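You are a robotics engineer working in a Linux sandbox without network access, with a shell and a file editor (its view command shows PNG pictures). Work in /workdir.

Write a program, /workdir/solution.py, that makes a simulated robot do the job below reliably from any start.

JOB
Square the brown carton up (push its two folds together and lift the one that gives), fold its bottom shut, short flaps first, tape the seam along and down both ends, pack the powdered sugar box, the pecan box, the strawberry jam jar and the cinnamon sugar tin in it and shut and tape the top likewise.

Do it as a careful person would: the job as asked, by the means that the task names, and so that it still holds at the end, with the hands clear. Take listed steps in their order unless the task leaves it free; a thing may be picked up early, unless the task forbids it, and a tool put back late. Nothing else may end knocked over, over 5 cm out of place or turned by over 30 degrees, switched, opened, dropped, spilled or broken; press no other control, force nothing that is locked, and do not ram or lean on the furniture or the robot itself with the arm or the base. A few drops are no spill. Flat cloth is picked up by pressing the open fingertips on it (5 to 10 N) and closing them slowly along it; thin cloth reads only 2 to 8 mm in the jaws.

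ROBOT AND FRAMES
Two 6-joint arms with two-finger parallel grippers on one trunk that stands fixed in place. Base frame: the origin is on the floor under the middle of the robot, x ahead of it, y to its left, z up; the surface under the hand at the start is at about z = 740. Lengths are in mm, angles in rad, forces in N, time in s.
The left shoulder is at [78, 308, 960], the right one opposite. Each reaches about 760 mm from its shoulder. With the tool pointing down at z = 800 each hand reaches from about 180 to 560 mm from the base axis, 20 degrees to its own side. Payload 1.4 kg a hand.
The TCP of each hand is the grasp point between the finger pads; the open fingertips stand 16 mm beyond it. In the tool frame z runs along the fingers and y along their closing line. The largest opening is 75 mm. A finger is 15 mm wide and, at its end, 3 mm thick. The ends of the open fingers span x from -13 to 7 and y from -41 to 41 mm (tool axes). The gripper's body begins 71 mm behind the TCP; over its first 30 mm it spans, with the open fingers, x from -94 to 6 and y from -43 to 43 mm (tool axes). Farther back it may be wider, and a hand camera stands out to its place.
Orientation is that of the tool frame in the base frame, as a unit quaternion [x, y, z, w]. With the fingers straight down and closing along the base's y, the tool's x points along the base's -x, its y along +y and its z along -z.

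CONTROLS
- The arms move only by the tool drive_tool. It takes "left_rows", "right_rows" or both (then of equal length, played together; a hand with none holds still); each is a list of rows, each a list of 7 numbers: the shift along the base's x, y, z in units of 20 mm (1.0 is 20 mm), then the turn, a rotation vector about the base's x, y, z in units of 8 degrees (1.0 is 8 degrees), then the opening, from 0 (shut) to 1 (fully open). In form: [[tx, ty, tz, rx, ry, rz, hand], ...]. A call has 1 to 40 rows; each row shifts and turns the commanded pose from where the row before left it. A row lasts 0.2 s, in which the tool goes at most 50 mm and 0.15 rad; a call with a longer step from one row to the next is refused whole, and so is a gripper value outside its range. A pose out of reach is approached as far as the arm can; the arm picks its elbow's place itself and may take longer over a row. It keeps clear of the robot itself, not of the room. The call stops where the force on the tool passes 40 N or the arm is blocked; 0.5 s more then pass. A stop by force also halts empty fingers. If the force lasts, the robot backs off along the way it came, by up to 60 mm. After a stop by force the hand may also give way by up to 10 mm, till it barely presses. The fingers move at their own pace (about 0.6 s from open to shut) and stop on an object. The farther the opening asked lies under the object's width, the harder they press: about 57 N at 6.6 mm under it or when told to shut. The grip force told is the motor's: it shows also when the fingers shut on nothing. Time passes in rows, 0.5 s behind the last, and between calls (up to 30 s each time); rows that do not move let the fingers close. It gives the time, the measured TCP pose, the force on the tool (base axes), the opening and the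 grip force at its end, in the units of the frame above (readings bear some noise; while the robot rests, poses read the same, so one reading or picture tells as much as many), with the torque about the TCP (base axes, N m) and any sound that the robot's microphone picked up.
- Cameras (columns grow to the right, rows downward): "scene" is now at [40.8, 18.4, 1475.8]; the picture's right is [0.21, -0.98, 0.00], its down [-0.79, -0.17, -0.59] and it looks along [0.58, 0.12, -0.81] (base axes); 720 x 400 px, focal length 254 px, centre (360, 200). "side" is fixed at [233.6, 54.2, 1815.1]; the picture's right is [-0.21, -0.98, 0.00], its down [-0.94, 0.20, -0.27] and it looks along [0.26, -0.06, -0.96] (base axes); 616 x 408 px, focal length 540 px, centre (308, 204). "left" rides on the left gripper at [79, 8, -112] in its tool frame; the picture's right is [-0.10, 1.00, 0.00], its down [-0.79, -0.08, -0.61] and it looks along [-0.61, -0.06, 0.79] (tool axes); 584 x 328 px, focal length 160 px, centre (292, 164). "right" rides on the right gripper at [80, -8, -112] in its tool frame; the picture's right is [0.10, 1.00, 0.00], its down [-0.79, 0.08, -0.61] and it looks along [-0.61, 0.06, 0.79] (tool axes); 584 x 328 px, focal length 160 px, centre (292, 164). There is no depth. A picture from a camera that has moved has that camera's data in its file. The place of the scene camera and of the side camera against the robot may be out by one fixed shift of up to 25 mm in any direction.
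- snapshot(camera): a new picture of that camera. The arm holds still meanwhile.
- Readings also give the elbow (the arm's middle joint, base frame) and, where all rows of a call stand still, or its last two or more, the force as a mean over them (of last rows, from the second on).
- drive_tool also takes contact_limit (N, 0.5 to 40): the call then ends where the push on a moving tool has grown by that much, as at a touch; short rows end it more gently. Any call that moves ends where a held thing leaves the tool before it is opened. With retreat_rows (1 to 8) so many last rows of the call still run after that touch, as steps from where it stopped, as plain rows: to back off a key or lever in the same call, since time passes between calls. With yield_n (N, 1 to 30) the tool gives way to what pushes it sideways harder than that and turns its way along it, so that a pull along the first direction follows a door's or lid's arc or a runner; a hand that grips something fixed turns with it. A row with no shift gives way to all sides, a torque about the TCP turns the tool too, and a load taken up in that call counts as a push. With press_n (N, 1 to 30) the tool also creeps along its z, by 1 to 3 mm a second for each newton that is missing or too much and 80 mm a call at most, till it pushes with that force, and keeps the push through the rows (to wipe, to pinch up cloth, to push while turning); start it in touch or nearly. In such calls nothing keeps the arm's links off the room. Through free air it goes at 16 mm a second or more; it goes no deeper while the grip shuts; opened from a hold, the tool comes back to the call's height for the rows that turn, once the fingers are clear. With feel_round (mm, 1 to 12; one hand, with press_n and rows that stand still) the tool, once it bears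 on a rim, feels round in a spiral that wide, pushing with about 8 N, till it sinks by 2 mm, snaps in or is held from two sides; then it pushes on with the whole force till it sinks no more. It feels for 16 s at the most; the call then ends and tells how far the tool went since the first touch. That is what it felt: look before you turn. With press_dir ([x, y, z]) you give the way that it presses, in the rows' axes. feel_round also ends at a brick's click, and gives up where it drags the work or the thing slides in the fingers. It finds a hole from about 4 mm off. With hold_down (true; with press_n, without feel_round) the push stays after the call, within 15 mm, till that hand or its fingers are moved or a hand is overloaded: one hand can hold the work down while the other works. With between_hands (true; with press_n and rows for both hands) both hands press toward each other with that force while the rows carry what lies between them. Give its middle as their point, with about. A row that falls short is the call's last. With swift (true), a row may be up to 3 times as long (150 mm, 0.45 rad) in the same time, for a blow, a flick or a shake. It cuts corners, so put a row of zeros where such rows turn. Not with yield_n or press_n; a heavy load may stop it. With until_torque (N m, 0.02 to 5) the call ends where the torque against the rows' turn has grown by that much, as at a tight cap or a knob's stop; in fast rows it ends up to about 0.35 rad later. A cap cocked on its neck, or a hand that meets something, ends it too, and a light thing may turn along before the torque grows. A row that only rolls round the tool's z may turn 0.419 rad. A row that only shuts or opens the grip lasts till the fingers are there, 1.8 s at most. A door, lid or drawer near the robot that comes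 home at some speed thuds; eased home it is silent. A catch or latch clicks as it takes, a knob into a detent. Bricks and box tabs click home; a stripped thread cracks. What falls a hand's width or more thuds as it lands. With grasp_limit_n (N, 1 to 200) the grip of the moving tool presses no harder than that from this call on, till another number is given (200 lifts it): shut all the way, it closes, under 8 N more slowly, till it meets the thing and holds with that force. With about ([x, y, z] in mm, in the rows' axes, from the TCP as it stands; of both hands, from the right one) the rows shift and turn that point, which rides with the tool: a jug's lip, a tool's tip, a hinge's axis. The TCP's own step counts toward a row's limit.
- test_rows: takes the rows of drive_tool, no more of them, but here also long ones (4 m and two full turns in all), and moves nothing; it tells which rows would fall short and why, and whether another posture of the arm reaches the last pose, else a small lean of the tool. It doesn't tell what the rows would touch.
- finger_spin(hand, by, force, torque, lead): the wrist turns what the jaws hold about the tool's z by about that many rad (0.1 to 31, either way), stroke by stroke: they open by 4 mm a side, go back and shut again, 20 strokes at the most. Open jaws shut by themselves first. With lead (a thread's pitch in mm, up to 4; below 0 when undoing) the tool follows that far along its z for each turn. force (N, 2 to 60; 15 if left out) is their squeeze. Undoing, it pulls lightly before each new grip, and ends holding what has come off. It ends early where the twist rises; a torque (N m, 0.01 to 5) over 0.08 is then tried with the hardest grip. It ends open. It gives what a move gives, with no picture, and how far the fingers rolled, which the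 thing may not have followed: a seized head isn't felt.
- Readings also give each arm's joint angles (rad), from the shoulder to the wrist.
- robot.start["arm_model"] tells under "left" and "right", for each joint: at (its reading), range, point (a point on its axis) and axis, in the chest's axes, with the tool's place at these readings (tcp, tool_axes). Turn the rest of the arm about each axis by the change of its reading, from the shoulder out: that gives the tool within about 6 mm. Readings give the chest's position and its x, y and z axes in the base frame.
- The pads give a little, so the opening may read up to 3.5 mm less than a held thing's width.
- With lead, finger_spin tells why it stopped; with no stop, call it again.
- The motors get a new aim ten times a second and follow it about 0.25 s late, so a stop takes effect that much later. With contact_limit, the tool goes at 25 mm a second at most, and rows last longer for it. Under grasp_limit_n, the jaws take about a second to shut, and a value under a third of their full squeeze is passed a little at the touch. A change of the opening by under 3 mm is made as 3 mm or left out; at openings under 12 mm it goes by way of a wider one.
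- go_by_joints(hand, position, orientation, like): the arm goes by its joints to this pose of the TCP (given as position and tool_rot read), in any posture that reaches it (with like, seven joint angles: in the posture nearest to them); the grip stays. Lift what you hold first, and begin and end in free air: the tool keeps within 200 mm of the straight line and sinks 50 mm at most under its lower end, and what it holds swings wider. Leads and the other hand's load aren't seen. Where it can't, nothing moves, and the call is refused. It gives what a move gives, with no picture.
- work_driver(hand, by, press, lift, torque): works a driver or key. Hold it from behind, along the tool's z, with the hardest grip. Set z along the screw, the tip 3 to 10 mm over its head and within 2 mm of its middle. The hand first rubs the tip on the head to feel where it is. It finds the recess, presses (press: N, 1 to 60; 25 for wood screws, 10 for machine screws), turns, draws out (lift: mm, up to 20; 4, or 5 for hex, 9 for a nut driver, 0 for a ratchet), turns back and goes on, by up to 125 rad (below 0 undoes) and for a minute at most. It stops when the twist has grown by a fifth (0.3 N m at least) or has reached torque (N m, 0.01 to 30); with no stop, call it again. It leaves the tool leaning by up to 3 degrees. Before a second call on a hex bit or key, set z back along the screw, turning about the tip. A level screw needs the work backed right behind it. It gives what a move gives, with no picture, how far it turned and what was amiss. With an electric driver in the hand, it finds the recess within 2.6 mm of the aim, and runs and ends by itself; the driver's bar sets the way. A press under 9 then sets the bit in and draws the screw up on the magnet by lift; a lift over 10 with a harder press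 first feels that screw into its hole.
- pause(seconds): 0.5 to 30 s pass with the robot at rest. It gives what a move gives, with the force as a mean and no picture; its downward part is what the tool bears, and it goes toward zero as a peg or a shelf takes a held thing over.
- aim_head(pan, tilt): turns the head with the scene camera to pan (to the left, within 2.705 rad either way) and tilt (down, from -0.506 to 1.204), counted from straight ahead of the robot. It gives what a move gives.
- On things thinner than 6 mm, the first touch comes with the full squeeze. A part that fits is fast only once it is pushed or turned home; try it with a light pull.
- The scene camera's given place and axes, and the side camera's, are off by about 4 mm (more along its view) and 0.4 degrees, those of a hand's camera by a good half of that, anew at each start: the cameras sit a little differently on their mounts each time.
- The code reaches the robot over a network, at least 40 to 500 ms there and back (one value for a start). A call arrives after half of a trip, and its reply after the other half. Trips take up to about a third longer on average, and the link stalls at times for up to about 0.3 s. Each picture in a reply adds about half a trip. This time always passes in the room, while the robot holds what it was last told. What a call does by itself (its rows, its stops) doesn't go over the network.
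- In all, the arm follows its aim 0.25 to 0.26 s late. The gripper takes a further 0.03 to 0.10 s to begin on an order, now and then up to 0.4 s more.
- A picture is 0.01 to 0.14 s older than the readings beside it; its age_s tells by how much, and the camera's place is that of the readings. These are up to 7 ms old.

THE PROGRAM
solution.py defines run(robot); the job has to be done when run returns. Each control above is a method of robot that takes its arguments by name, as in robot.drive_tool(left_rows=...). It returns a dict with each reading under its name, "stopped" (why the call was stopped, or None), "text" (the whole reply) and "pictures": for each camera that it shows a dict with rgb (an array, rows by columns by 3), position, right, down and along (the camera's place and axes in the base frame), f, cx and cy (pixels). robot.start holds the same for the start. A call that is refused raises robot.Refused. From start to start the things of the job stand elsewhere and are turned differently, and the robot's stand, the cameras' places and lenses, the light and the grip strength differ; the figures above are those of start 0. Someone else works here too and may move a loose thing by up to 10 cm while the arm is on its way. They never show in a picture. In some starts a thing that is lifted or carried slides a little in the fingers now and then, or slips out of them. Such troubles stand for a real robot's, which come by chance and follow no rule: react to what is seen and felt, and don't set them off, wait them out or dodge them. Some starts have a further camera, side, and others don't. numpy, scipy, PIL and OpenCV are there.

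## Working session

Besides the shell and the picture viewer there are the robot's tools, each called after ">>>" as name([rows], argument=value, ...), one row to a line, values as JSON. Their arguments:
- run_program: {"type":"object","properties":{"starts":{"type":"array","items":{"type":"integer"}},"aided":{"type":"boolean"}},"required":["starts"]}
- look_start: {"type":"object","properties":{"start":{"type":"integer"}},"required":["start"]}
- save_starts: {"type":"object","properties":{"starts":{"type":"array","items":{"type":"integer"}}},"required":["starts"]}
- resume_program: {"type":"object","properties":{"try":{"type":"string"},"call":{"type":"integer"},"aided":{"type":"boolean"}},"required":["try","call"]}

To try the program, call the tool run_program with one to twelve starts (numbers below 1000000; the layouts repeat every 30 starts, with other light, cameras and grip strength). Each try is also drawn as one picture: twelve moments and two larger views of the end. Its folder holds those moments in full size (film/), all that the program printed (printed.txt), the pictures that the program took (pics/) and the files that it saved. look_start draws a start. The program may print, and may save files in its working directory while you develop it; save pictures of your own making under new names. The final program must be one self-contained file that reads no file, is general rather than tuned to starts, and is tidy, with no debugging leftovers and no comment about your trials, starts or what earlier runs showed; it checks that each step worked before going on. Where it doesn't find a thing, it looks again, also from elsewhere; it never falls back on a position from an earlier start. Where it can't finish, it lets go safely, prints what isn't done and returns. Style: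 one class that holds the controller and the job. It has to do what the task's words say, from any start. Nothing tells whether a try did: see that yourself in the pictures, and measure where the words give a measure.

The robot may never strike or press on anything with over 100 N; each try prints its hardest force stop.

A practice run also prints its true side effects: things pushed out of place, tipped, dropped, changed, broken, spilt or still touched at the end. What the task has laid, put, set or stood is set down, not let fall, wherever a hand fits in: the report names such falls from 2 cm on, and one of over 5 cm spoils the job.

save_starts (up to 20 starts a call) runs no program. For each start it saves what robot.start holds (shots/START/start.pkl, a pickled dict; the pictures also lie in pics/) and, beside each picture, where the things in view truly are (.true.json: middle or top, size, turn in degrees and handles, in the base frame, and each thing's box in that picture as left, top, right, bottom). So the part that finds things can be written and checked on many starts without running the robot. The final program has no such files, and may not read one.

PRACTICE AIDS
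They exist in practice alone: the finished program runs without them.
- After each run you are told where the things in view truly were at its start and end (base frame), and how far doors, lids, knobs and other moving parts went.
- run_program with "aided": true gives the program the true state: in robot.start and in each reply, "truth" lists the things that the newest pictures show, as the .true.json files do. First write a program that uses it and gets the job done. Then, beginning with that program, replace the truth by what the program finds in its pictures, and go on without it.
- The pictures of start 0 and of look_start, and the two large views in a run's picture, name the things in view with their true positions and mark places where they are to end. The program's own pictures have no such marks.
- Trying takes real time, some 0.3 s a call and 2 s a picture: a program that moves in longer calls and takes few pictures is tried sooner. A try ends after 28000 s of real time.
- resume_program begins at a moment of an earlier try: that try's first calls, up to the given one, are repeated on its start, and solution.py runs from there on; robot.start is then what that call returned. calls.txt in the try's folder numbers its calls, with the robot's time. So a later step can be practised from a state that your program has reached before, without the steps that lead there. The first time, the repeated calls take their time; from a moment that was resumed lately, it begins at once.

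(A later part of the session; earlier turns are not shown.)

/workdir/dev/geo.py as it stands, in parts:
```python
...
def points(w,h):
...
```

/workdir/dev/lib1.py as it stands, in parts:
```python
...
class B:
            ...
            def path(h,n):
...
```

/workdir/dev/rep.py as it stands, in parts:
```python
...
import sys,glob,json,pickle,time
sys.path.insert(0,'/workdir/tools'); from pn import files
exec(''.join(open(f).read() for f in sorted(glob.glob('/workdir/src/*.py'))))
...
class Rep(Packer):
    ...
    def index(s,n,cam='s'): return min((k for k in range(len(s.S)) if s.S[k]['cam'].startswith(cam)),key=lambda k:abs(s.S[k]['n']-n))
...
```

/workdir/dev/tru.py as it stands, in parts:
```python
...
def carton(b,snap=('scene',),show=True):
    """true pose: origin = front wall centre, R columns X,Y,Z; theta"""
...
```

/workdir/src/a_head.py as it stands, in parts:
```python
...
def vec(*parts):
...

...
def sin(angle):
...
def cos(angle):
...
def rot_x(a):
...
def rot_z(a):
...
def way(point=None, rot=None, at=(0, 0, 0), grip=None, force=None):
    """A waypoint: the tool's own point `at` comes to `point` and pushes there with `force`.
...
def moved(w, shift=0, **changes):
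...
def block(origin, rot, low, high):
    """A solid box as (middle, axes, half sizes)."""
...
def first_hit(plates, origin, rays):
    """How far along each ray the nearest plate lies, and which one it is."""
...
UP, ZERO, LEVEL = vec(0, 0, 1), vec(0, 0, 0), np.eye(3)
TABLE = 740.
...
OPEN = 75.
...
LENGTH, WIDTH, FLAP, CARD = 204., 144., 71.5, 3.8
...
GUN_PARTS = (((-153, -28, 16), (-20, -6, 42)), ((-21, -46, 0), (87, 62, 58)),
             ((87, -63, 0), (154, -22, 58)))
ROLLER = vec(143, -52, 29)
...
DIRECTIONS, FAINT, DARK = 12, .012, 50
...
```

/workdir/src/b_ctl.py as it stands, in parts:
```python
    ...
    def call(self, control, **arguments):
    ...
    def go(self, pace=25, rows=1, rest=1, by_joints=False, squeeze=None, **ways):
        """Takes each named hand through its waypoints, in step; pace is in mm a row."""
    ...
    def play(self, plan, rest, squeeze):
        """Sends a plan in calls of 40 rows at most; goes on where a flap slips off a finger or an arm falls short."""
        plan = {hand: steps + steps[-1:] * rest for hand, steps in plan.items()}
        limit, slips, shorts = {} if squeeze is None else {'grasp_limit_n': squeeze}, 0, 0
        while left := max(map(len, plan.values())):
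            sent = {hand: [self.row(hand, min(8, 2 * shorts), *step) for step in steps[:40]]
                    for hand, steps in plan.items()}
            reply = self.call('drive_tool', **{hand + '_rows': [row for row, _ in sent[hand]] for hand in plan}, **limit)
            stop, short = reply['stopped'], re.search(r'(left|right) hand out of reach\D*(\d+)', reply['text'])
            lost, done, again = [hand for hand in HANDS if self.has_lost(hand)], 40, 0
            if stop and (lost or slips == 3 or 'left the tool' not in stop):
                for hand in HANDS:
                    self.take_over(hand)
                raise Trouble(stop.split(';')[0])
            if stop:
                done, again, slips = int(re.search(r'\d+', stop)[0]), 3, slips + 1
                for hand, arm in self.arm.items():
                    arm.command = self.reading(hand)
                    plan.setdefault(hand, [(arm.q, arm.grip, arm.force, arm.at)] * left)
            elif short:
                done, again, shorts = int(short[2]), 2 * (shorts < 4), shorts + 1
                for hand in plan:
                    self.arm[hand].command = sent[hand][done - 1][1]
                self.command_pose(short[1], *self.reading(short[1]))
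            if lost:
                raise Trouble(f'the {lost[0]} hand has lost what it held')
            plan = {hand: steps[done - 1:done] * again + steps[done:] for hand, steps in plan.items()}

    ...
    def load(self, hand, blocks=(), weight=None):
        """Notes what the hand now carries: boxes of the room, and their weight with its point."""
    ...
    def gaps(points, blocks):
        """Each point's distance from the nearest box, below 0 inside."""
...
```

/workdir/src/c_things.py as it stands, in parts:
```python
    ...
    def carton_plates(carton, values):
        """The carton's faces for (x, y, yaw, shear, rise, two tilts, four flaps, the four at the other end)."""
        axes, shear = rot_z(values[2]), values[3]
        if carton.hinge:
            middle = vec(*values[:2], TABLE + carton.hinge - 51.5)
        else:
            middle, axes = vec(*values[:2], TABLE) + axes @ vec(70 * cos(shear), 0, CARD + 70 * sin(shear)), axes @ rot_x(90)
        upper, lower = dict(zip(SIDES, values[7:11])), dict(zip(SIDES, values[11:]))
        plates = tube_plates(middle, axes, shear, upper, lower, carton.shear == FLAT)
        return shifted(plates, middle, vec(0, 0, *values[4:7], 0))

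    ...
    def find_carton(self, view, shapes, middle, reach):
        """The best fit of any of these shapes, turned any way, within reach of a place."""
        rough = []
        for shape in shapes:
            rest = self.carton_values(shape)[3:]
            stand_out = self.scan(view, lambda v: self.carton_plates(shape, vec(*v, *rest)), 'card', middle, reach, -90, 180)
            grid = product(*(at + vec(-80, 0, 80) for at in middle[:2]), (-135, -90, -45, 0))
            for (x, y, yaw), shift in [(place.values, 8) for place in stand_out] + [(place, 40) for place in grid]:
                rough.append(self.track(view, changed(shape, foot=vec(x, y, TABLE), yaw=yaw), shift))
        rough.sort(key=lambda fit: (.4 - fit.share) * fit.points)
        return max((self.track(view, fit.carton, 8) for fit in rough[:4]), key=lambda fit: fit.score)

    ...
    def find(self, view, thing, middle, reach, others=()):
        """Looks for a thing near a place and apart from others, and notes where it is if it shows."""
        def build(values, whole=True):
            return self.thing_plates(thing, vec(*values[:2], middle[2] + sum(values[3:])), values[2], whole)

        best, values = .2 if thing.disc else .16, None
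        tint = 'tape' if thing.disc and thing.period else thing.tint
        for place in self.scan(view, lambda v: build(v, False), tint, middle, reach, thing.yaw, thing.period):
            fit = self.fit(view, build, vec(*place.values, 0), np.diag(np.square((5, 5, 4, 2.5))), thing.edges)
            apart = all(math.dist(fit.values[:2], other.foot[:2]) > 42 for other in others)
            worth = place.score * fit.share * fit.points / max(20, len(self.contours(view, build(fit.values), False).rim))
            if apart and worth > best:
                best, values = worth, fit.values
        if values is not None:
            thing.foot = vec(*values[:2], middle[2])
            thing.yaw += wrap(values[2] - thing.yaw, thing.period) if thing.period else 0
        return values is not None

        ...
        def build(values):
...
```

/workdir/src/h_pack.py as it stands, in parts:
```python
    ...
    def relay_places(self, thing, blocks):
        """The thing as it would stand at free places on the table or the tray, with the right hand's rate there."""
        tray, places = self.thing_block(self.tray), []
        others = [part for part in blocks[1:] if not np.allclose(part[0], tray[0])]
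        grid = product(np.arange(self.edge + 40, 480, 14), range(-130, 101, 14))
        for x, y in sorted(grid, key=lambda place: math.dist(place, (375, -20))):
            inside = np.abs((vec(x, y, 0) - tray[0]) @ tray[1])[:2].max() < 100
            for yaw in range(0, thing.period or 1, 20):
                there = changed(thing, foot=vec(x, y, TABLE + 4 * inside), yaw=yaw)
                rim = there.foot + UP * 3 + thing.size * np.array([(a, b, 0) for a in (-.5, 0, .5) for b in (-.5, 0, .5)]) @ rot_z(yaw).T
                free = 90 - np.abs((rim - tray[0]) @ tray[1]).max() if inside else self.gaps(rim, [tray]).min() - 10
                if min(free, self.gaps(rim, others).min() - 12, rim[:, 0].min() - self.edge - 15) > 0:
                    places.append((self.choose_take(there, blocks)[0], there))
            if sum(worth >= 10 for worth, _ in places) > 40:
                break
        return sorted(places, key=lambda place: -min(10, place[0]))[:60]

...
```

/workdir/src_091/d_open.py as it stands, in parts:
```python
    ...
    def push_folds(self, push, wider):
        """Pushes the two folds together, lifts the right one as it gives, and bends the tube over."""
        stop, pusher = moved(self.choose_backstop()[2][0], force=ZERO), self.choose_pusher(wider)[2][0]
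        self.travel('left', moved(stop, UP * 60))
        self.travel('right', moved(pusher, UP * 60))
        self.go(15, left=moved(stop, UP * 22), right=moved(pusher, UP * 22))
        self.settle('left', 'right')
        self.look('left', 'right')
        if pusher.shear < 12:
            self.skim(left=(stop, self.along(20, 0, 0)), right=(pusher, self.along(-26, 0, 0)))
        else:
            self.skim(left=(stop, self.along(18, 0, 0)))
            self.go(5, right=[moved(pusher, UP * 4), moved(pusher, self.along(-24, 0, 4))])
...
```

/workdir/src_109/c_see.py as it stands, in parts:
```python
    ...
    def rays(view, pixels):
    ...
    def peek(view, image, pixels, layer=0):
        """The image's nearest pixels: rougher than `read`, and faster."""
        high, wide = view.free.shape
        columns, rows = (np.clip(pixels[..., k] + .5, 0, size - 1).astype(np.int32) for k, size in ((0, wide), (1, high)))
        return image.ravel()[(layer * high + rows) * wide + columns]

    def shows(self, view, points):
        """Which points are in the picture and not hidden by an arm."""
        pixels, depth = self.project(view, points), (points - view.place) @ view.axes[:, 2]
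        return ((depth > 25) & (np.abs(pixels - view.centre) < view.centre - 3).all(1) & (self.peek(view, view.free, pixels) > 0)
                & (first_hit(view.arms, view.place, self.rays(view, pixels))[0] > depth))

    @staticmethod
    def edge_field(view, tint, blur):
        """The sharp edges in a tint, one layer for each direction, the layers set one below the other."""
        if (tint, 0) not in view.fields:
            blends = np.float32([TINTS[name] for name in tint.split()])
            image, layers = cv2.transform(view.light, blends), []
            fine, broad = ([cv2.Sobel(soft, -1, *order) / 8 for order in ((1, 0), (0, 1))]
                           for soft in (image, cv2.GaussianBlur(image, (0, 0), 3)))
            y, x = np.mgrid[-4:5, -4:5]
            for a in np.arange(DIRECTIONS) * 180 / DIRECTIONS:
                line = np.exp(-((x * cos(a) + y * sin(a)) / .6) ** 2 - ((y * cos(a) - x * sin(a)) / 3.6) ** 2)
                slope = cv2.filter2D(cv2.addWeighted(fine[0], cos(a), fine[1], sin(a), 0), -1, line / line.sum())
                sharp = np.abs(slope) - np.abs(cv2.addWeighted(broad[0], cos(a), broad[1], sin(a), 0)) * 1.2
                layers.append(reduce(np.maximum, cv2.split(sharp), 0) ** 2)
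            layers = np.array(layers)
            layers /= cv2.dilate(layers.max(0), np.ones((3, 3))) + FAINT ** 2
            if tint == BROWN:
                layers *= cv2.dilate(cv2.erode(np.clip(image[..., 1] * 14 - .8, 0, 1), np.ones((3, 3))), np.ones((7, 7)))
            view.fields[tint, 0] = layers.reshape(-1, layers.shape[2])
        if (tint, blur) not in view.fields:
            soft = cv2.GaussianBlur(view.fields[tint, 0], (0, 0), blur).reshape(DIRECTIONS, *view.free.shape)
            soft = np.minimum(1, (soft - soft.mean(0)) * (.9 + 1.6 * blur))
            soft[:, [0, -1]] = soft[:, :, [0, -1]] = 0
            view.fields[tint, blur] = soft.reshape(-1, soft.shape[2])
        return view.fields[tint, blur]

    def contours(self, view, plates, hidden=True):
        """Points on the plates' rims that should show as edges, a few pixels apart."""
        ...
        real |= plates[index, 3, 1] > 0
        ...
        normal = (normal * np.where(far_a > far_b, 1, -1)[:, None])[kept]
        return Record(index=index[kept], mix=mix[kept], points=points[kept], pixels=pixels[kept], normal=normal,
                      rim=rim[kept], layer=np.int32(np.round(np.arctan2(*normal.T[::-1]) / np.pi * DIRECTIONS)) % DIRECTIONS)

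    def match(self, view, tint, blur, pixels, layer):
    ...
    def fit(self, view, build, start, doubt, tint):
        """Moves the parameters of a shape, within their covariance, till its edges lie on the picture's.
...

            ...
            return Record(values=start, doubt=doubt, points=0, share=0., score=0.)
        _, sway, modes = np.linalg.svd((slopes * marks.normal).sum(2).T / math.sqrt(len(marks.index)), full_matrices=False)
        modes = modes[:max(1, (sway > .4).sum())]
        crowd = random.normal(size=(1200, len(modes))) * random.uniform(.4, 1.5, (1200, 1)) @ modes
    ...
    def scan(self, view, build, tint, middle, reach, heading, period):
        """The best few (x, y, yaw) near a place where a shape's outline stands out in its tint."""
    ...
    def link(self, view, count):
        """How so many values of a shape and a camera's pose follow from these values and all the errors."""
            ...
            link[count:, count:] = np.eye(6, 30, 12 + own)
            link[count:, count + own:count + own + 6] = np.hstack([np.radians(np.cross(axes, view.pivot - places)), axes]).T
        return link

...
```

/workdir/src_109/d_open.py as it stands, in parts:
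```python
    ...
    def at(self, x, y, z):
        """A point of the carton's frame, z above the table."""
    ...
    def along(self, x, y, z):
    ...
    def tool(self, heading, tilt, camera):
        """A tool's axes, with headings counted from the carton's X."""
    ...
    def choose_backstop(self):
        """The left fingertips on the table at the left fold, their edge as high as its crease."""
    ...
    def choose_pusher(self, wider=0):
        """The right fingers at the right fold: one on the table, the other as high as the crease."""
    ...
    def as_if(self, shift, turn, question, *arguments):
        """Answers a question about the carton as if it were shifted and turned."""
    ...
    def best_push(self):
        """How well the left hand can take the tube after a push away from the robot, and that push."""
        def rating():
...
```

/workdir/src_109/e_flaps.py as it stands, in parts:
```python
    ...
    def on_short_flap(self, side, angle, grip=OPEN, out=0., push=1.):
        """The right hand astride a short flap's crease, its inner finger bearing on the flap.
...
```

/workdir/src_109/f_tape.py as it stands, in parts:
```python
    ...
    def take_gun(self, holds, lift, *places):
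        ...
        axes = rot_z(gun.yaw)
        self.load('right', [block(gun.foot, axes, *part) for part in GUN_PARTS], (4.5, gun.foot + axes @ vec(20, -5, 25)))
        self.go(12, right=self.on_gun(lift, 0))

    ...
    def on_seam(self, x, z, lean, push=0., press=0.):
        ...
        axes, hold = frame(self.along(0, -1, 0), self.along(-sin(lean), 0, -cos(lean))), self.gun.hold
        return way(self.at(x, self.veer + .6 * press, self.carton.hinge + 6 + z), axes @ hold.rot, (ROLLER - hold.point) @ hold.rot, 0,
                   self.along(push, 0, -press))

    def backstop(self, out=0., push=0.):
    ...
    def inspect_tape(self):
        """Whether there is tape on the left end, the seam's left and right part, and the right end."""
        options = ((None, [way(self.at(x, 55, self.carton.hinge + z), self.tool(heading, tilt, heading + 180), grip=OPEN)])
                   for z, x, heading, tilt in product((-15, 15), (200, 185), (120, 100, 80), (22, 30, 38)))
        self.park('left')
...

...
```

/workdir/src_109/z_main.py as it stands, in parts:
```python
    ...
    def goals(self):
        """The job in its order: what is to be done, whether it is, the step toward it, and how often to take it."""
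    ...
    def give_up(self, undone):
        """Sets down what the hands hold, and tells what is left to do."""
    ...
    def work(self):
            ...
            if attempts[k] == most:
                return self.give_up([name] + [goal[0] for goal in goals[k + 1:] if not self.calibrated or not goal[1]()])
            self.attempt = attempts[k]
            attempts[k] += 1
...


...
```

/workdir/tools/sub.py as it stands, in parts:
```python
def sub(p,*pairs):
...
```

```bash
cd /workdir; cat src/d_open.py
```

```text
    # ------------------------------------------------------------------ the carton's frame

    def at(self, x, y, z):
        """A point of the carton's frame, z above the table."""
        return self.carton.foot + rot_z(self.carton.yaw) @ vec(x, y, z)

    def along(self, x, y, z):
        return rot_z(self.carton.yaw) @ vec(x, y, z)

    def tool(self, heading, tilt, camera):
        """A tool's axes, with headings counted from the carton's X."""
        return rot_z(self.carton.yaw) @ tool(heading, tilt, camera)

    def place_of(self, hand):
        """Where a hand's working point is, in the carton's frame."""
        return (self.where(hand) - self.carton.foot) @ rot_z(self.carton.yaw)

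    def miss(self, hand):
        """How far a hand's working point is off its aim, in the carton's axes."""
        return (self.where(hand) - self.aim(hand).point) @ rot_z(self.carton.yaw)

    def astray(self, shift, turn):
        """Whether the carton is farther than this off the work spot."""
        return np.linalg.norm(self.carton.foot - self.spot.foot) > shift or abs(self.carton.yaw - self.spot.yaw) > turn

    def carton_blocks(self):
        carton, axes = self.carton, rot_z(self.carton.yaw)
        if carton.hinge:
            top = carton.hinge + 6 + FLAP * max(0, *map(cos, carton.flaps.values()))
            return [block(carton.foot, axes, (-104, -74, 0), (104, 74, top))]
        side, deep = axes @ rot_y(-carton.shear), 4 + 30 * sin(carton.shear)
        return [block(self.at(-102, 0, 4), side, (0, -127, -deep), (WIDTH, 127, 4)),
                block(self.at(102, 0, 4), side, (0, -127, -4), (WIDTH, 127, deep)),
                block(self.at(-102, 0, 4) + side[:, 0] * WIDTH, axes, (0, -127, -deep), (LENGTH, 127, 4))]

    # ------------------------------------------------------------------ squaring up

    def choose_backstop(self):
        """The left fingertips on the table at the left fold, their edge as high as its crease."""
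        blocks = self.room(carton=False)[1:] + [
            block(self.carton.foot, rot_z(self.carton.yaw), (-88, -127, 0), (100, 127, 150)),
            block(ZERO, LEVEL, (0, -900, 600), (1200, 900, TABLE - 10))]
        options = ((None, [way(self.at(x, 0, 0), self.tool(heading, tilt, heading + side), TIP, 0,
                               self.along(push, 0, -5)) for x, push in ((-120, 0), (-104, 18))])
                   for tilt, (heading, side) in product(
                       (44, 38, 50), ((20, -90), (35, -90), (5, -90), (50, -90), (-10, 90), (-25, 90))))
        return self.choose('left', options, blocks, enough=14)

    def on_fold(self, start, shear, force):
        """Carries the right fold from a waypoint on it to this shear; the hand rights itself on the way."""
        rise = self.along(cos(shear) - cos(start.shear), 0, sin(shear) - sin(start.shear)) * 140
        righting = np.cross(start.rot[:, 2], self.tool(100, start.lean, 0)[:, 2])
        turn = unit(righting) * math.degrees(math.asin(np.linalg.norm(righting)))
        return moved(start, rise, rot=turned(turn * np.interp(shear, (65, 115), (0, 1))) @ start.rot,
                     force=self.along(force[0], 0, force[1]))

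    def choose_pusher(self, wider=0):
        """The right fingers at the right fold: one on the table, the other as high as the crease."""
        shear = self.carton.shear

        def ways(tilt, heading, lean):
            grip = 8.6 / sin(tilt) - 6 + wider
            start = way(self.at(102 + 140 * cos(shear), 0, 3 + 140 * sin(shear)),
                        self.tool(heading, tilt, heading + 90), (4, grip / 2 + 1.5, 16), grip)
            start = moved(start, shear=shear, lean=lean)
            return [moved(start, self.along(20, 0, 0)), self.on_fold(start, shear + 8, (-22, 0)),
                    self.on_fold(start, 65, (-7, -3)), self.on_fold(start, 100, (-3, -10)),
                    self.on_fold(start, 135, (-2, -10))]

        options = ((option, ways(*option)) for option in product((30, 24, 36), (170, 150, 130, 115), (6, 16, 26)))
        return self.choose('right', options, self.room(carton=False)[1:], enough=12)

    def flap_pinch(self, place, axes, slant, x, back=0., dip=5., grip=0.):
        """The left fingers on the near flap of a wall that has this middle, in a tube with these axes."""
        rot = rot_z(slant) @ rot_y(dip) @ frame(vec(1, 0, 0), vec(0, 1, 0))
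        return way(place + axes @ (vec(x, -113, 0) - rot[:, 2] * back), axes @ rot, grip=grip)

    def raising(self, u, slant, x, dip, back=0., grip=0., lift=25.):
        """The left fingers on the tube, this share of the way from where it lies to standing on the spot."""
        middle = self.at(140 * cos(self.carton.shear if self.carton.shear > 70 else 85), 0, 0)
        high = (57.5 if self.sealed else 127) * sin(90 * u) + 74 * cos(90 * u) + lift
        axes = rot_z(self.carton.yaw + wrap(self.spot.yaw - self.carton.yaw) * u) @ rot_x(-90 * u)
        place = middle + (self.spot.foot - middle) * u ** .7 + UP * high + axes[:, 2] * 72
        return self.flap_pinch(place, axes, slant, x, back, dip * (1 - u) + back / 28, grip)

    def on_far_flap(self, back):
        """The open left fingers round the standing tube's far flap, or so far before it."""
        place = self.at(70 * cos(self.carton.shear), 2 + 70 * sin(self.carton.shear), self.carton.hinge - 51.5)
        return self.flap_pinch(place, rot_z(self.carton.yaw) @ rot_x(-90), 30, -45, back, 0, 60)

    def choose_pinch(self):
        """The left hand's grasp of the lying tube, slanted enough for the lower finger to pass the side flap."""
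        options = (((slant, x, dip), [self.raising(0, slant, x, dip, 85, 60, 0), self.raising(0, slant, x, dip, lift=0),
                                      *(self.raising(u, slant, x, dip) for u in (.25, .5, 1))])
                   for dip, (x, slant) in product((5, 14, 20), ((-35, 30), (-35, 37), (-15, 25), (-50, 37))))
        return self.choose('left', options, self.room(carton=False)[1:], enough=10)

    def outline(self):
        return np.array([self.at(x, y, 5) for x in range(-100, 241, 34) for y in range(-127, 128, 42)])

    def rate_place(self, floor):
        """How well the flat carton can be opened, bent over and stood up where it lies."""
        leaning = np.array([self.at(-104 - z, y, z) for z in (10, 30, 50) for y in range(-127, 128, 32)])
        others = self.room(carton=False)[1:]
        worth = min(self.gaps(self.outline(), others).min() + 4, self.gaps(leaning, others).min() - 8,
                    min(self.at(-120, 0, 0)[0], self.at(272, 0, 0)[0]) - self.edge - 10,
                    self.carton.foot[0] - max(self.edge + 70, 375), 34 - abs(self.carton.yaw + 86))
        for rating in (lambda: self.choose_backstop()[0], lambda: self.choose_pusher()[0], lambda: self.best_push()[0] + 6):
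            if worth > floor:
                worth = min(worth, rating())
        return worth

    def as_if(self, shift, turn, question, *arguments):
        """Answers a question about the carton as if it were shifted and turned."""
        home = self.carton
        self.carton = changed(home, foot=home.foot + shift, yaw=home.yaw + turn)
        answer = question(*arguments)
        self.carton = home
        return answer

    def slide_path(self, shift, turn):
        """How well the carton can be slid so far, clear of other things, and the first stops (shift, turn).

        It turns on the spot, and only where the left hand can pin it.
        """
        others, best = self.room(carton=False)[1:], (-1e9, None)
        now = min(10, self.gaps(self.outline(), others).min())
        for via in (ZERO, shift, shift * vec(1, 0, 0), shift * vec(0, 1, 0), shift / 2):
            stops = np.array([(0, 0, 0, 0), (*via, 0), (*via, turn), (*shift, turn)])
            places = np.vstack([np.linspace(a, b, 5)[1:] for a, b in zip(stops, stops[1:]) if (a != b).any()])
            worth = self.gaps(np.vstack([self.as_if(p[:3], p[3], self.outline) for p in places]), others).min() - now + 15
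            if turn and worth > best[0]:
                worth = min(worth, self.as_if(via, 0, self.choose_press, 'left', -55, [(ZERO, turn)])[0] + 5)
            if worth > best[0]:
                best = (worth, [(via, 0), (shift, 0)] if not turn else [(via, 0)] if via.any() else [(ZERO, turn)])
            if worth >= 14:
                break
        return best

    def choose_press(self, hand, x, path):
        """Fingertips over the flat carton, on it, and on it at each stop of a slide."""
        spots = [self.as_if(*stop, self.at, x, -25, 6) for stop in [(ZERO, 0), *path]]
        heading = -45 if hand == 'left' else 10
        options = ((None, [way(p, tool(heading, tilt, heading + 180), TIP, 0)
                           for p in (spots[0] + UP * 40, *spots)]) for tilt in range(0, 49, 8))
        return self.choose(hand, options, self.room(carton=False)[1:], enough=12)

    def better_place(self):
        """The shortest slide of the flat carton that leaves room and reach for both hands."""
        yaw, best = self.carton.yaw, (min(14, self.rate_place(-1e9)), None)
        turns = {0, *(wrap(goal - yaw) for goal in (-103, -88) if abs(goal - yaw) > 8)}
        moves = [(2 + math.hypot(x, y) / 80 + abs(turn) / 14, vec(x, y, 0), turn)
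                 for x, y, turn in product(range(-125, 51, 25), range(-150, 126, 25), turns) if x or y or turn]
        for cost, shift, turn in sorted(moves, key=lambda move: move[0]):
            if 14 - cost <= best[0]:
                break
            worth = min(14, self.as_if(shift, turn, self.rate_place, best[0] + cost))
            if worth - cost > best[0]:
                clear, path = self.slide_path(shift, turn)
                if min(worth, clear) - cost > best[0]:
                    best = (min(worth, clear) - cost, path)
        return best[1]

    def slide_flat(self, path):
        """Slides the flat carton through stops (shift, turn) under the right fingertips; to turn it, under both."""
        plans = {hand: self.choose_press(hand, x, path)[2]
                 for hand, x in ({'left': -55, 'right': 150} if path[-1][1] else {'right': 60}).items()}
        old, press, ways = self.carton, -4.5 * UP, {}
        self.line_up(**{hand: plan[0] for hand, plan in plans.items()})
        for hand, plan in plans.items():
            stops = [self.carried(w, old) for w in plan[1:]]
            ways[hand] = [stops[0], way(force=press)]
            for a, b in zip(stops, stops[1:]):
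                slide = b.point - a.point
                ways[hand] += [way(force=press + 3.5 * slide / max(10, np.linalg.norm(slide))), b]
            ways[hand].append(way(force=press))
        self.go(8, **ways)
        self.carton = changed(self.carton, foot=self.carton.foot + path[-1][0], yaw=self.carton.yaw + path[-1][1])
        self.let_go(**{hand: UP * 50 for hand in plans})
        self.park(*plans)
        self.look()

    def skim(self, **moves):
        """Feels for the table with these hands (waypoint, shift), and skims over it; anew, lower, if one rides up."""
        self.go(6, **{hand: [moved(w, -3 * UP, force=ZERO), way(force=-2.5 * UP)] for hand, (w, _) in moves.items()})
        for hand in [*moves] * 3:
            if self.miss(hand)[2] < -3.5:
                self.step(hand, -8 * UP, 4)
        level = {hand: moved(w, UP * (self.where(hand) - w.point)[2], force=ZERO) for hand, (w, _) in moves.items()}
        for up in (2, -3, -7):
            self.go(5, **{hand: [moved(w, UP * 2), moved(w, UP * up), moved(w, UP * up + moves[hand][1]),
                                 moved(w, moves[hand][1], force=-4 * UP)] for hand, w in level.items()})
            level = {hand: w for hand, w in level.items() if self.where(hand)[2] > w.point[2] + 2}
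            if not level:
                return

    def push_folds(self, push, wider):
        """Pushes the two folds together, lifts the right one as it gives, and bends the tube over."""
        stop, pusher, old = moved(self.choose_backstop()[2][0], force=ZERO), self.choose_pusher(wider)[2][0], self.carton
        for up in (55, 22):
            self.line_up(left=moved(stop, UP * up), right=moved(pusher, UP * up))
            stop, pusher, old = self.carried(stop, old), self.carried(pusher, old), self.carton
        if pusher.shear < 12:
            self.skim(left=(stop, self.along(20, 0, 0)), right=(pusher, self.along(-26, 0, 0)))
        else:
            self.skim(left=(stop, self.along(18, 0, 0)))
            self.go(5, right=[moved(pusher, UP * 4), moved(pusher, self.along(-24, 0, 4))])

        def carry(*stages):
            """Takes the fold through (shear, push, press); tells how much it lags behind the last."""
            self.go(6, left=[way(force=self.along(min(14, .7 * push), 0, -5)) for _, push, _ in stages],
                    right=[self.on_fold(start, max(shear, start.shear), (-push, -press))
                           for shear, push, press in stages])
            return self.miss('right')[0]

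        start = moved(pusher, self.along(-22, 0, 0))
        carry((0, 10 if pusher.shear < 12 else 5, 1))
        start = moved(start, self.where('right') - start.point)
        if start.shear < 12 and (carry((10, 10, 0), (10, push, 0), (10, push, 0)) < -30
                                 or carry((17, 15, 0), (25, 12, 1), (45, 8.5, 2)) > 10):
            carry((3, 7, 0))
        elif carry((60, 7, 3), (75, 6, 4), (90, 4.5, 6), (92, 3.5, 11)) > 22:
            carry((40, 0, 0))
        else:
            return self.bend_over(start, stop)
        self.let_go(left=self.along(-20, 0, 50), right=self.along(40, 0, 45))

    def bend_over(self, start, stop):
        """Presses the upright tube's corner far past square, so that it springs back to square."""
        start = moved(start, self.along(self.miss('right')[0] / 2, 0, 0))
        self.go(15, left=[way(force=ZERO), moved(stop, self.along(-10, 0, 70))])
        self.carton.shear = 88
        self.park('left')
        self.go(7, right=[self.on_fold(start, shear, (push, -10))
                          for shear, push in ((105, -3), (120, -2), (130, -1.5), (137, -1.5))])
        self.go(7, right=[self.on_fold(start, shear, (-1, -3)) for shear in (128, 115, 100)])
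        self.let_go(right=self.along(15, 0, 50))

    def square_up(self):
        """Slides the flat carton to where both hands can work on it, and opens it to a square tube."""
        for _ in range(6):
            path = self.carton.shear < 12 and self.better_place()
            if not path:
                break
            self.slide_flat(path)
        self.push_folds(*((19, 0), (22, 0), (24, -4), (24, 4))[self.attempt % 4])
        self.park(*HANDS)
        self.carton.shear = 88
        self.look(shears=(FLAT, 20, 35, 50, 65, 78), anyhow=True)

    def pinch_flap(self):
        self.go(rows=4, left=way(grip=0), squeeze=200)
        if not .8 < self.width('left') < 7:
            raise Trouble('the left fingers have missed the flap')

    def best_push(self):
        """How well the left hand can take the tube after a push away from the robot, and that push."""
        def rating():
            far_end = np.array([self.at(x, y, 5) for x in (-104, 0, 104) for y in (0, 60, 127)])
            return min(12, self.gaps(far_end, self.room(carton=False)[1:]).min(), self.choose_pinch()[0])

        best = (-1e9, 0)
        for by in (0, 35, 60, 90, 120):
            if best[0] < 12 - by / 20:
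                best = max(best, (self.as_if(self.along(0, by, 0), 0, rating) - by / 20, by))
        return best

    def push_tube(self):
        """Pushes the lying tube away from the robot, if the left arm has no room to take it there."""
        by = self.best_push()[1]
        if by:
            x, z = 70 * cos(self.carton.shear), 140 * sin(self.carton.shear) - 8
            stops = (-150, z + 55), (-150, z), (by - 132, z), (by - 148, z), (by - 148, z + 55)
            options = ((None, [way(self.at(x, *stop), self.tool(-90, tilt, camera), TIP, 0) for stop in stops])
                       for tilt, camera in product((0, 8, -8, 16), (0, 180)))
            old, ways = self.carton, self.choose('right', options, self.room(carton=False)[1:], enough=12)[2]
            self.line_up(right=ways[0])
            self.go(7, right=[self.carried(w, old) for w in ways[1:]])
            self.carton = changed(self.carton, foot=self.at(0, by, 0))
            self.park('right')
            self.look()

    def raise_tube(self):
        """Takes the lying carton by its upper near flap and stands it on the work spot, near end up."""
        self.find_things(self.picture('scene'), 40)
        self.choose_spot()
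        self.push_tube()
        hinge, pinch = HINGE_UPRIGHT if self.sealed else HINGE_INVERTED, self.choose_pinch()[1]
        self.line_up(left=self.raising(0, *pinch, 85, 60, 0))
        self.go(8, left=self.raising(0, *pinch, 0, 60, 0))
        self.pinch_flap()
        self.arm['left'].bias = self.arm['left'].bias - UP * max(0, self.miss('left')[2])
        self.go(12, left=[self.raising(u, *pinch) for u in np.linspace(0, 1, 7)])
        self.go(5, left=self.raising(1, *pinch, lift=5))
        self.carton = changed(self.carton, foot=self.spot.foot, yaw=self.spot.yaw, shear=85, hinge=hinge)
        self.look(loose=True, shears=(55, 70), anyhow=True)
        if not self.carton.hinge:
            raise Trouble('the carton does not stand')

    def stands_ready(self):
        """Whether the carton stands square near the work spot, or the work on its flaps has begun."""
        carton = self.carton
        begun = self.sealed or carton.hinge and max(carton.flaps.values()) > 30
        return begun or carton.hinge and carton.shear > 78 and not self.astray(70, 18)

    def stand_up(self):
        """Sets the carton square on the work spot, holding it by its far flap."""
        if self.carton.hinge:
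            self.line_up(left=self.on_far_flap(85))
            self.go(8, left=self.on_far_flap(0))
            self.pinch_flap()
        else:
            self.raise_tube()
        if self.astray(10, 4):
            held = self.aim('left')
            goal = self.as_if(self.spot.foot - self.carton.foot, self.spot.yaw - self.carton.yaw,
                              self.carried, held, self.carton)
            self.go(5, left=[moved(held, UP * 22), moved(goal, UP * 22), goal])
            self.carton = changed(self.carton, foot=self.spot.foot, yaw=self.spot.yaw)
            self.look(loose=True)
        for _ in range(2):
            if self.carton.shear < 85:
                self.pull_square()
                self.look(loose=True)
        self.go(rows=4, left=way(grip=50))
        self.step('left', self.along(-50, 0, 60))
        self.park('left')
        self.look(anyhow=True)

    def pull_square(self):
        """While the left hand holds the far flap, the right one draws the near right corner past square."""
        top, x = self.carton.hinge + FLAP, 100 - 45 * cos(self.carton.shear)
        out = 126 + 70 * cos(self.carton.shear)
        stops = [(x - 28, -38, top + 30), (x - 28, -38, top - 22), (out, -42, top - 22), (out - 57, -40, top - 22),
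                 (out - 62, -38, top + 30)]
        options = ((None, [way(self.at(*stop), self.tool(heading, tilt, camera), TIP, 0) for stop in stops])
                   for tilt, heading, camera in product((15, 25, 35), (60, 90), (-60, -90, -120)))
        above, *ways = self.choose('right', options, self.hand_blocks('left'), enough=12)[2]
        self.travel('right', above)
        self.go(6, right=ways)
        self.park('right')
```

```bash
cd /workdir; cat src/e_flaps.py
```

```text
    # ------------------------------------------------------------------ folding the flaps

    def on_short_flap(self, side, angle, grip=OPEN, out=0., push=1.):
        """The right hand astride a short flap's crease, its inner finger bearing on the flap.

        While the flap is steep the finger's sloping back cams its edge over, so that the push is
        mostly downward and the light carton stays put.
        """
        inward = vec(-side, 0, 0)
        up_flap, off_flap = (inward * sin(angle) + UP * cos(angle),
                             UP * sin(angle) - inward * cos(angle))
        if angle < 45:
            tip = up_flap * FLAP - unit(inward + UP) * 18
        else:
            tip = up_flap * np.interp(angle, (45, 90), (FLAP - 18, 56))
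        tip = vec(side * LENGTH / 2, -30, self.carton.hinge) + tip + off_flap * 3.5 + UP * out
        lean = np.interp(angle, (58, 112), (36, 0))
        rot = rot_y(-side * lean) @ tool(90, np.interp(angle, (45, 130), (14 - 7 * side, 3)), -90)
        slant = np.interp(angle, (0, 55, 90), (16, 20, 0))
        force = (inward * sin(slant) - UP * cos(slant)) * push * np.interp(
            angle, (0, 20, 45, 70, 100, 160), (3.3, 4, 6.5, 7.5, 4, 1.5))
        return way(self.at(*tip), rot_z(self.carton.yaw) @ rot, (-3, side * (grip / 2 + 1.5), 16), grip,
                   self.along(*force))

    def fold_short(self, side):
        """Folds a short flap far into the carton, so that it springs back to level."""
        name = 'right' if side > 0 else 'left'
        self.line_up(right=self.on_short_flap(side, 0, out=35, push=0))
        self.go(6, right=self.on_short_flap(side, 0, push=0))
        for part in ((12, 25), (35, 45, 60), (75, 95)):
            self.go(5, right=[self.on_short_flap(side, angle) for angle in part])
        if side * self.miss('right')[0] > 18:
            self.let_go(right=UP * 70)
        else:
            farthest = (160, 26) if self.carton.hinge == HINGE_INVERTED else (152, 33)
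            self.go(4, right=[self.on_short_flap(side, *stop) for stop in ((120, 56), (140, 44), farthest)])
            self.go(6, right=[self.on_short_flap(side, 140, 42), self.on_short_flap(side, 117, 54, push=0)])
            self.go(10, rows=2, right=[moved(self.on_short_flap(side, angle, OPEN, out, 0), self.along(-10 * side, 0, 0))
                                       for angle, out in ((105, 4), (80, 35), (45, 55))])
            self.carton.flaps[name] = 92
        self.look('right', flaps=[name])
        if self.carton.flaps[name] > 48:
            self.folded.append(side)

    def open_shorts(self):
        """The sides of the short flaps that are still up; first the one whose push squares the carton."""
        return sorted({-1, 1} - {*self.folded}, key=lambda side: side * (90.5 - self.carton.shear))

    def fold_next_short(self):
        self.return_gun()
        self.centre_open()
        self.fold_short(self.open_shorts()[0])

    def on_long_flap(self, side, angle, back=0., lift=0., grip=0., press=0.):
        """The left fingers round the left end of a long flap that is folded by this angle."""
        fold = rot_x(side * angle)
        point = vec(-85 - back, side * WIDTH / 2, self.carton.hinge + 4 + lift) + fold @ vec(0, 0, 52)
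        rot = rot_z(self.carton.yaw) @ rot_y(back / 8 * sin(angle)) @ fold @ tool(0, 82, 180)
        return way(self.at(*point), rot, grip=grip, force=-press * UP)

    def presser(self, y, up, press=0., grip=0., finger=1, x=77.):
        """A right fingertip (1 the farther, -1 the nearer, 0 between them) on the right end of the long flaps."""
        rot = self.tool(100, 16, 195) if x < 100 else self.tool(75, 38, 215)
        side = finger * np.sign(rot[:, 1] @ self.along(0, 1, 0))
        return way(self.at(x, y, self.carton.hinge + 6 + up), rot, (-3, side * grip / 2, 16), grip, -press * UP)

    def keeper(self, up, press=0., back=0.):
        """The left fingertips on both long flaps, astride the seam."""
        return way(self.at(-60 - back, 0, self.carton.hinge + 6 + up), self.tool(0, 49, 180), (7, 0, 16), 30,
                   -press * UP)

    def on_shorts(self, up, press=0.):
        """The right fingertips, wide open, on the free ends of both short flaps."""
        return way(self.at(0, -35, self.carton.hinge + up), self.tool(90, 14, -90), TIP, OPEN, -press * UP)

    def pinch_long(self, side, **others):
        """Takes a long flap in the left fingers."""
        name = 'far' if side > 0 else 'near'
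        self.line_up(left=self.on_long_flap(side, self.carton.flaps[name], 60, grip=44), **others)
        self.go(10, left=self.on_long_flap(side, self.carton.flaps[name], grip=44))
        self.pinch_flap()

    def roll_long(self, side, *stages):
        """Rolls the pinched flap over, stage by stage, and back if it jams."""
        name = 'far' if side > 0 else 'near'
        for angle in (angle for angle in stages if angle > self.carton.flaps[name]):
            angles = np.linspace(self.carton.flaps[name], angle, 4)
            self.go(10, left=[self.on_long_flap(side, a, press=4.3) for a in angles])
            self.carton.flaps[name] = angle
            if np.linalg.norm(self.miss('left')) > 15:
                self.go(8, left=[self.on_long_flap(side, a) for a in np.linspace(angle, 5, 4)])
                self.carton.flaps[name], self.folded = 5, []
                raise Trouble('a long flap has jammed on the short ones')

    def leave_long(self, side):
        self.go(rows=4, left=self.on_long_flap(side, 72, 0, 3, 16))
        self.go(10, left=self.on_long_flap(side, 72, 55, 3, 16))

    def fold_long(self, side):
        """Folds a long flap, and leaves the right hand pressing on it."""
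        self.pinch_long(side, right=self.on_shorts(85) if side > 0 else self.presser(10, 75, x=125))
        if side > 0:
            self.go(8, right=[self.on_shorts(25), self.on_shorts(0, 3)])
            self.roll_long(side, 28, 45)
            self.go(12, right=[self.on_shorts(25), self.on_shorts(95)])
        self.roll_long(side, 45, 74)
        self.look(loose=True)
        self.travel('right', self.presser(10 * side, 55, x=125))
        self.go(10, right=[self.presser(20 * side, *stop) for stop in ((38, 0), (14, 0), (14, 5))])
        self.leave_long(side)
        self.go(5, right=self.presser(20 * side, 0, 11))
        self.carton.flaps['far' if side > 0 else 'near'] = 88
        self.look()

    def add_near(self):
        """Folds the near flap too; the right hand spreads its fingers from the far flap over both."""
        self.pinch_long(-1)
        self.roll_long(-1, 35, 74)
        self.go(6, right=[self.presser(24, 42, 2, grip) for grip in (0, 14, 30, 44)], rows=2)
        self.go(6, right=[self.presser(-22, 18, 2, 44, -1), self.presser(-22, 12, 8, 44, -1)])
        self.leave_long(-1)
        self.go(5, right=self.presser(0, -5, 16, 44, 0))
        self.go(12, left=[self.on_long_flap(-1, 72, 75, 40, 16), self.keeper(45, back=30)])

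    def press_both(self):
        """Folds whichever long flap is still upright, and presses both down from where they spring back to."""
        for side, name in ((1, 'far'), (-1, 'near')):
            if self.carton.flaps[name] < LEANING:
                self.fold_long(side)
                self.let_go(left=self.along(-20, 0, 50), right=UP * 70)
                self.look(flaps=[name])
        self.line_up(right=self.presser(0, 72, 0, 72, 0))
        self.go(4, rows=3, right=[self.presser(0, up, press, grip, 0) for up, press, grip in
                                  ((38, 0, 72), (26, 5, 66), (14, 10, 54), (-5, 16, 44))])
        self.carton.flaps.update(near=88, far=88)
        self.travel('left', self.keeper(45, back=30))

    def fold_longs(self):
        """Folds both long flaps, the right hand holding each in turn, and leaves the left one on both."""
        if max(self.carton.flaps['near'], self.carton.flaps['far']) < LEANING:
            self.fold_long(1)
            self.add_near()
        else:
            self.press_both()
        self.carton = changed(self.carton, flaps=dict(SHUT), taped=True)
        self.go(12, left=self.keeper(22))
        self.look('left')
        if self.place_of('right')[2] > self.carton.hinge + 20 or abs(self.place_of('right')[1]) > 16:
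            raise Trouble('the right fingers are not on both long flaps')
        self.go(5, left=self.keeper(0))
        self.go(rows=5, left=self.keeper(0, 7.2), right=self.presser(0, -5, 0, 44, 0))
        self.go(12, right=[self.presser(0, 25, 0, 44, 0), self.presser(0, 55, 0, 44, x=125)])

    def shut_flaps(self):
        """Folds the long flaps, and tacks them with tape while the left hand keeps them down."""
        self.return_gun()
        self.centre_open()
        self.fold_longs()
        self.roll_seam(20)
        self.let_go(left=self.along(-60, 0, 60))
        self.look_at_flaps()
        if not self.carton.taped:
            raise Trouble('the long flaps have sprung open')
```

```bash
cd /workdir; cp -r src src_112; python3 - <<'E'
import sys; sys.path.insert(0,'/workdir/tools')
from sub import sub
sub('src/b_ctl.py',
("""            reply = self.call('drive_tool', **{hand + '_rows': [row for row, _ in sent[hand]] for hand in plan}, **limit)
""","""            rows = {hand + '_rows': [row for row, _ in sent[hand]] for hand in plan}
            reply = self.call('drive_tool', **rows, **limit)
"""))
sub('src/c_see.py',
("""        columns, rows = (np.clip(pixels[..., k] + .5, 0, size - 1).astype(np.int32) for k, size in ((0, wide), (1, high)))
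""","""        columns, rows = (np.int32(np.clip(pixels[..., k] + .5, 0, size - 1)) for k, size in enumerate((wide, high)))
"""),
("""        return ((depth > 25) & (np.abs(pixels - view.centre) < view.centre - 3).all(1) & (self.peek(view, view.free, pixels) > 0)
                & (first_hit(view.arms, view.place, self.rays(view, pixels))[0] > depth))
""","""        framed = (depth > 25) & (np.abs(pixels - view.centre) < view.centre - 3).all(1)
        in_front = first_hit(view.arms, view.place, self.rays(view, pixels))[0] > depth
        return framed & in_front & (self.peek(view, view.free, pixels) > 0)
"""),
("""                layers *= cv2.dilate(cv2.erode(np.clip(image[..., 1] * 14 - .8, 0, 1), np.ones((3, 3))), np.ones((7, 7)))
""","""                brown = np.clip(image[..., 1] * 14 - .8, 0, 1)
                layers *= cv2.dilate(cv2.erode(brown, np.ones((3, 3))), np.ones((7, 7)))
"""),
("""        return Record(index=index[kept], mix=mix[kept], points=points[kept], pixels=pixels[kept], normal=normal,
                      rim=rim[kept], layer=np.int32(np.round(np.arctan2(*normal.T[::-1]) / np.pi * DIRECTIONS)) % DIRECTIONS)
""","""        layer = np.int32(np.round(np.arctan2(*normal.T[::-1]) / np.pi * DIRECTIONS)) % DIRECTIONS
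        return Record(index=index[kept], mix=mix[kept], points=points[kept], pixels=pixels[kept], normal=normal,
                      rim=rim[kept], layer=layer)
"""),
("""        _, sway, modes = np.linalg.svd((slopes * marks.normal).sum(2).T / math.sqrt(len(marks.index)), full_matrices=False)
""","""        across = (slopes * marks.normal).sum(2).T
        _, sway, modes = np.linalg.svd(across / math.sqrt(len(marks.index)), full_matrices=False)
"""),
("""            link[count:, count + own:count + own + 6] = np.hstack([np.radians(np.cross(axes, view.pivot - places)), axes]).T
""","""            shifts = np.radians(np.cross(axes, view.pivot - places))
            link[count:, count + own:count + own + 6] = np.hstack([shifts, axes]).T
"""))
sub('src/c_things.py',
("""            middle, axes = vec(*values[:2], TABLE) + axes @ vec(70 * cos(shear), 0, CARD + 70 * sin(shear)), axes @ rot_x(90)
""","""            middle = vec(*values[:2], TABLE) + axes @ vec(70 * cos(shear), 0, CARD + 70 * sin(shear))
            axes = axes @ rot_x(90)
"""),
("""            stand_out = self.scan(view, lambda v: self.carton_plates(shape, vec(*v, *rest)), 'card', middle, reach, -90, 180)
""","""            stand_out = self.scan(view, lambda v: self.carton_plates(shape, vec(*v, *rest)), 'card', middle, reach,
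                                  -90, 180)
"""),
("""            worth = place.score * fit.share * fit.points / max(20, len(self.contours(view, build(fit.values), False).rim))
""","""            whole = len(self.contours(view, build(fit.values), False).rim)
            worth = place.score * fit.share * fit.points / max(20, whole)
"""))
sub('src/d_open.py',
("""        for rating in (lambda: self.choose_backstop()[0], lambda: self.choose_pusher()[0], lambda: self.best_push()[0] + 6):
            if worth > floor:
                worth = min(worth, rating())
""","""        for rating, allowance in ((self.choose_backstop, 0), (self.choose_pusher, 0), (self.best_push, 6)):
            if worth > floor:
                worth = min(worth, rating()[0] + allowance)
"""),
("""            worth = self.gaps(np.vstack([self.as_if(p[:3], p[3], self.outline) for p in places]), others).min() - now + 15
""","""            swept = np.vstack([self.as_if(p[:3], p[3], self.outline) for p in places])
            worth = self.gaps(swept, others).min() - now + 15
"""),
("""        stop, pusher, old = moved(self.choose_backstop()[2][0], force=ZERO), self.choose_pusher(wider)[2][0], self.carton
""","""        stop, pusher = moved(self.choose_backstop()[2][0], force=ZERO), self.choose_pusher(wider)[2][0]
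        old = self.carton
"""))
sub('src/e_flaps.py',
("""            self.go(10, rows=2, right=[moved(self.on_short_flap(side, angle, OPEN, out, 0), self.along(-10 * side, 0, 0))
""","""            inward = self.along(-10 * side, 0, 0)
            self.go(10, rows=2, right=[moved(self.on_short_flap(side, angle, OPEN, out, 0), inward)
"""))
sub('src/f_tape.py',
("""        self.load('right', [block(gun.foot, axes, *part) for part in GUN_PARTS], (4.5, gun.foot + axes @ vec(20, -5, 25)))
""","""        weight = 4.5, gun.foot + axes @ vec(20, -5, 25)
        self.load('right', [block(gun.foot, axes, *part) for part in GUN_PARTS], weight)
"""),
("""        return way(self.at(x, self.veer + .6 * press, self.carton.hinge + 6 + z), axes @ hold.rot, (ROLLER - hold.point) @ hold.rot, 0,
                   self.along(push, 0, -press))
""","""        return way(self.at(x, self.veer + .6 * press, self.carton.hinge + 6 + z), axes @ hold.rot,
                   (ROLLER - hold.point) @ hold.rot, 0, self.along(push, 0, -press))
"""),
("""        options = ((None, [way(self.at(x, 55, self.carton.hinge + z), self.tool(heading, tilt, heading + 180), grip=OPEN)])
""","""        hinge = self.carton.hinge
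        options = ((None, [way(self.at(x, 55, hinge + z), self.tool(heading, tilt, heading + 180), grip=OPEN)])
"""))
sub('src/h_pack.py',
("""        for x, y in sorted(grid, key""","""        outline = thing.size * np.array(list(product((-.5, 0, .5), (-.5, 0, .5), (0,))))
        for x, y in sorted(grid, key"""),
("""                rim = there.foot + UP * 3 + thing.size * np.array([(a, b, 0) for a in (-.5, 0, .5) for b in (-.5, 0, .5)]) @ rot_z(yaw).T
""","""                rim = there.foot + UP * 3 + outline @ rot_z(yaw).T
"""))
sub('src/z_main.py',
("""                return self.give_up([name] + [goal[0] for goal in goals[k + 1:] if not self.calibrated or not goal[1]()])
""","""                later = [goal[0] for goal in goals[k + 1:] if not self.calibrated or not goal[1]()]
                return self.give_up([name, *later])
"""))
E
awk 'length>120{print FILENAME": "FNR": "length}' src/*.py; cat dev/dry.py | head -40
```

```text
"""dry run of the job's code paths on an ideal robot: catches crashes, reach and clearance"""
exec(open('/workdir/dev/off.py').read())
class Dry(Off):
    def call(s,*a,**k): return s.reply
    def joints(s,h): return s.arm[h].q if hasattr(s.arm[h],'q') else super().joints(h)
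    def width(s,h):
        f=sys._getframe(1); n=f.f_code.co_name
        return 3 if n=='pinch_flap' else 22 if n=='take_gun' else f.f_locals['thing'].size[0] if n=='pick' else s.arm[h].grip
    def picture(s,*a,**k): return None
    def find(s,*a): return True
    def look_at(s,*a): return 0
    def find_things(s,*a): return [t for t in s.things if not t.done]
    def find_gun(s,*a): s.gun.seen=True; return True
    def slide_flat(s,path): s.note+=str([[*a[:2].astype(int).tolist(),round(b)] for a,b in path][-1]).replace(' ',''); super().slide_flat(path)
    def check_hold(s): return 0
    def face_work(s,*a): pass
    def look(s,*a,**k): s.views={k:Record(share=.7) for k in ('scene','left','right')}; s.carton=changed(s.carton,flaps=dict(s.carton.flaps))
    def tape_shows(s,cam,xs=(),end=0): return np.array([True]*len(xs) if not end and len(xs)<5 else [s.tp>1]*6+[s.tp>0]*6 if not end else [s.tp>(end<0)])
    def roll_end(s,h): super().roll_end(h); s.tp+=1
    def push_folds(s,*a):
        s.bs=s.choose_backstop()[0]; super().push_folds(*a); s.carton.foot=s.carton.foot
    def take_step(s,name,step):
        if "stand" in name: s.note+=f'gun {s.gun.foot[:2]} stop {s.bs:.0f} tube {s.carton.foot[:2]} {s.carton.yaw:.0f} edge {s.edge} push {s.best_push()[1]} {s.best_push()[0]:.0f}'
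        if 'long' in name: s.tp=0
        s.stage=name; print(name,s.attempt) if s.verbose else 0; step()
for st in map(int,sys.argv[1:]):
    P=Dry(st,len(sys.argv)==2); P.names=[]; P.note=''; t0=time.process_time()
    import io,contextlib; buf=io.StringIO()
    try:
        with contextlib.redirect_stdout(sys.stdout if P.verbose else buf): P.work()
    except Exception as e: print('EXC',repr(e)[:60],end=' ')
    print(st,'' if 'is packed' in buf.getvalue() else buf.getvalue()[:40],P.note,' '.join(f'{k}={v:.0f}' for k,v in P.worst.items() if not (k.endswith('room2') and v>-7.6) and not ('relay' in k and v>-7 and 'ik' not in k)),f'{time.process_time()-t0:.0f}s',flush=True)
```

```bash
cd /workdir; grep -n "reach" runs/109_start102/log.txt | cut -c1-330; grep LOWEST_AIM src_109/a_head.py; echo "LOWEST_AIM = LOW + vec(1, 1, 1, .5, .5, .5)" > dev/x_low.py; tools/mk2.sh "bad=9,stop='tape the top',travels=True" dev/x_low.py
```

```text
501:#818 take_gun:21 r(445,-203,37) e(5,5,-3) F(0,-1,0) w22 R(493,-7,34) | c 413,-238,57 yaw -68 th 93   >>right hand out of reach, approached as far as the arm can: row 11 (row 11: joint 4 at its end (1 is at the shoulder); short by 13.0 mm and 0.017 rad)
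LOWEST_AIM = LOW + vec(1, 1, 16, .5, .5, .5)
```

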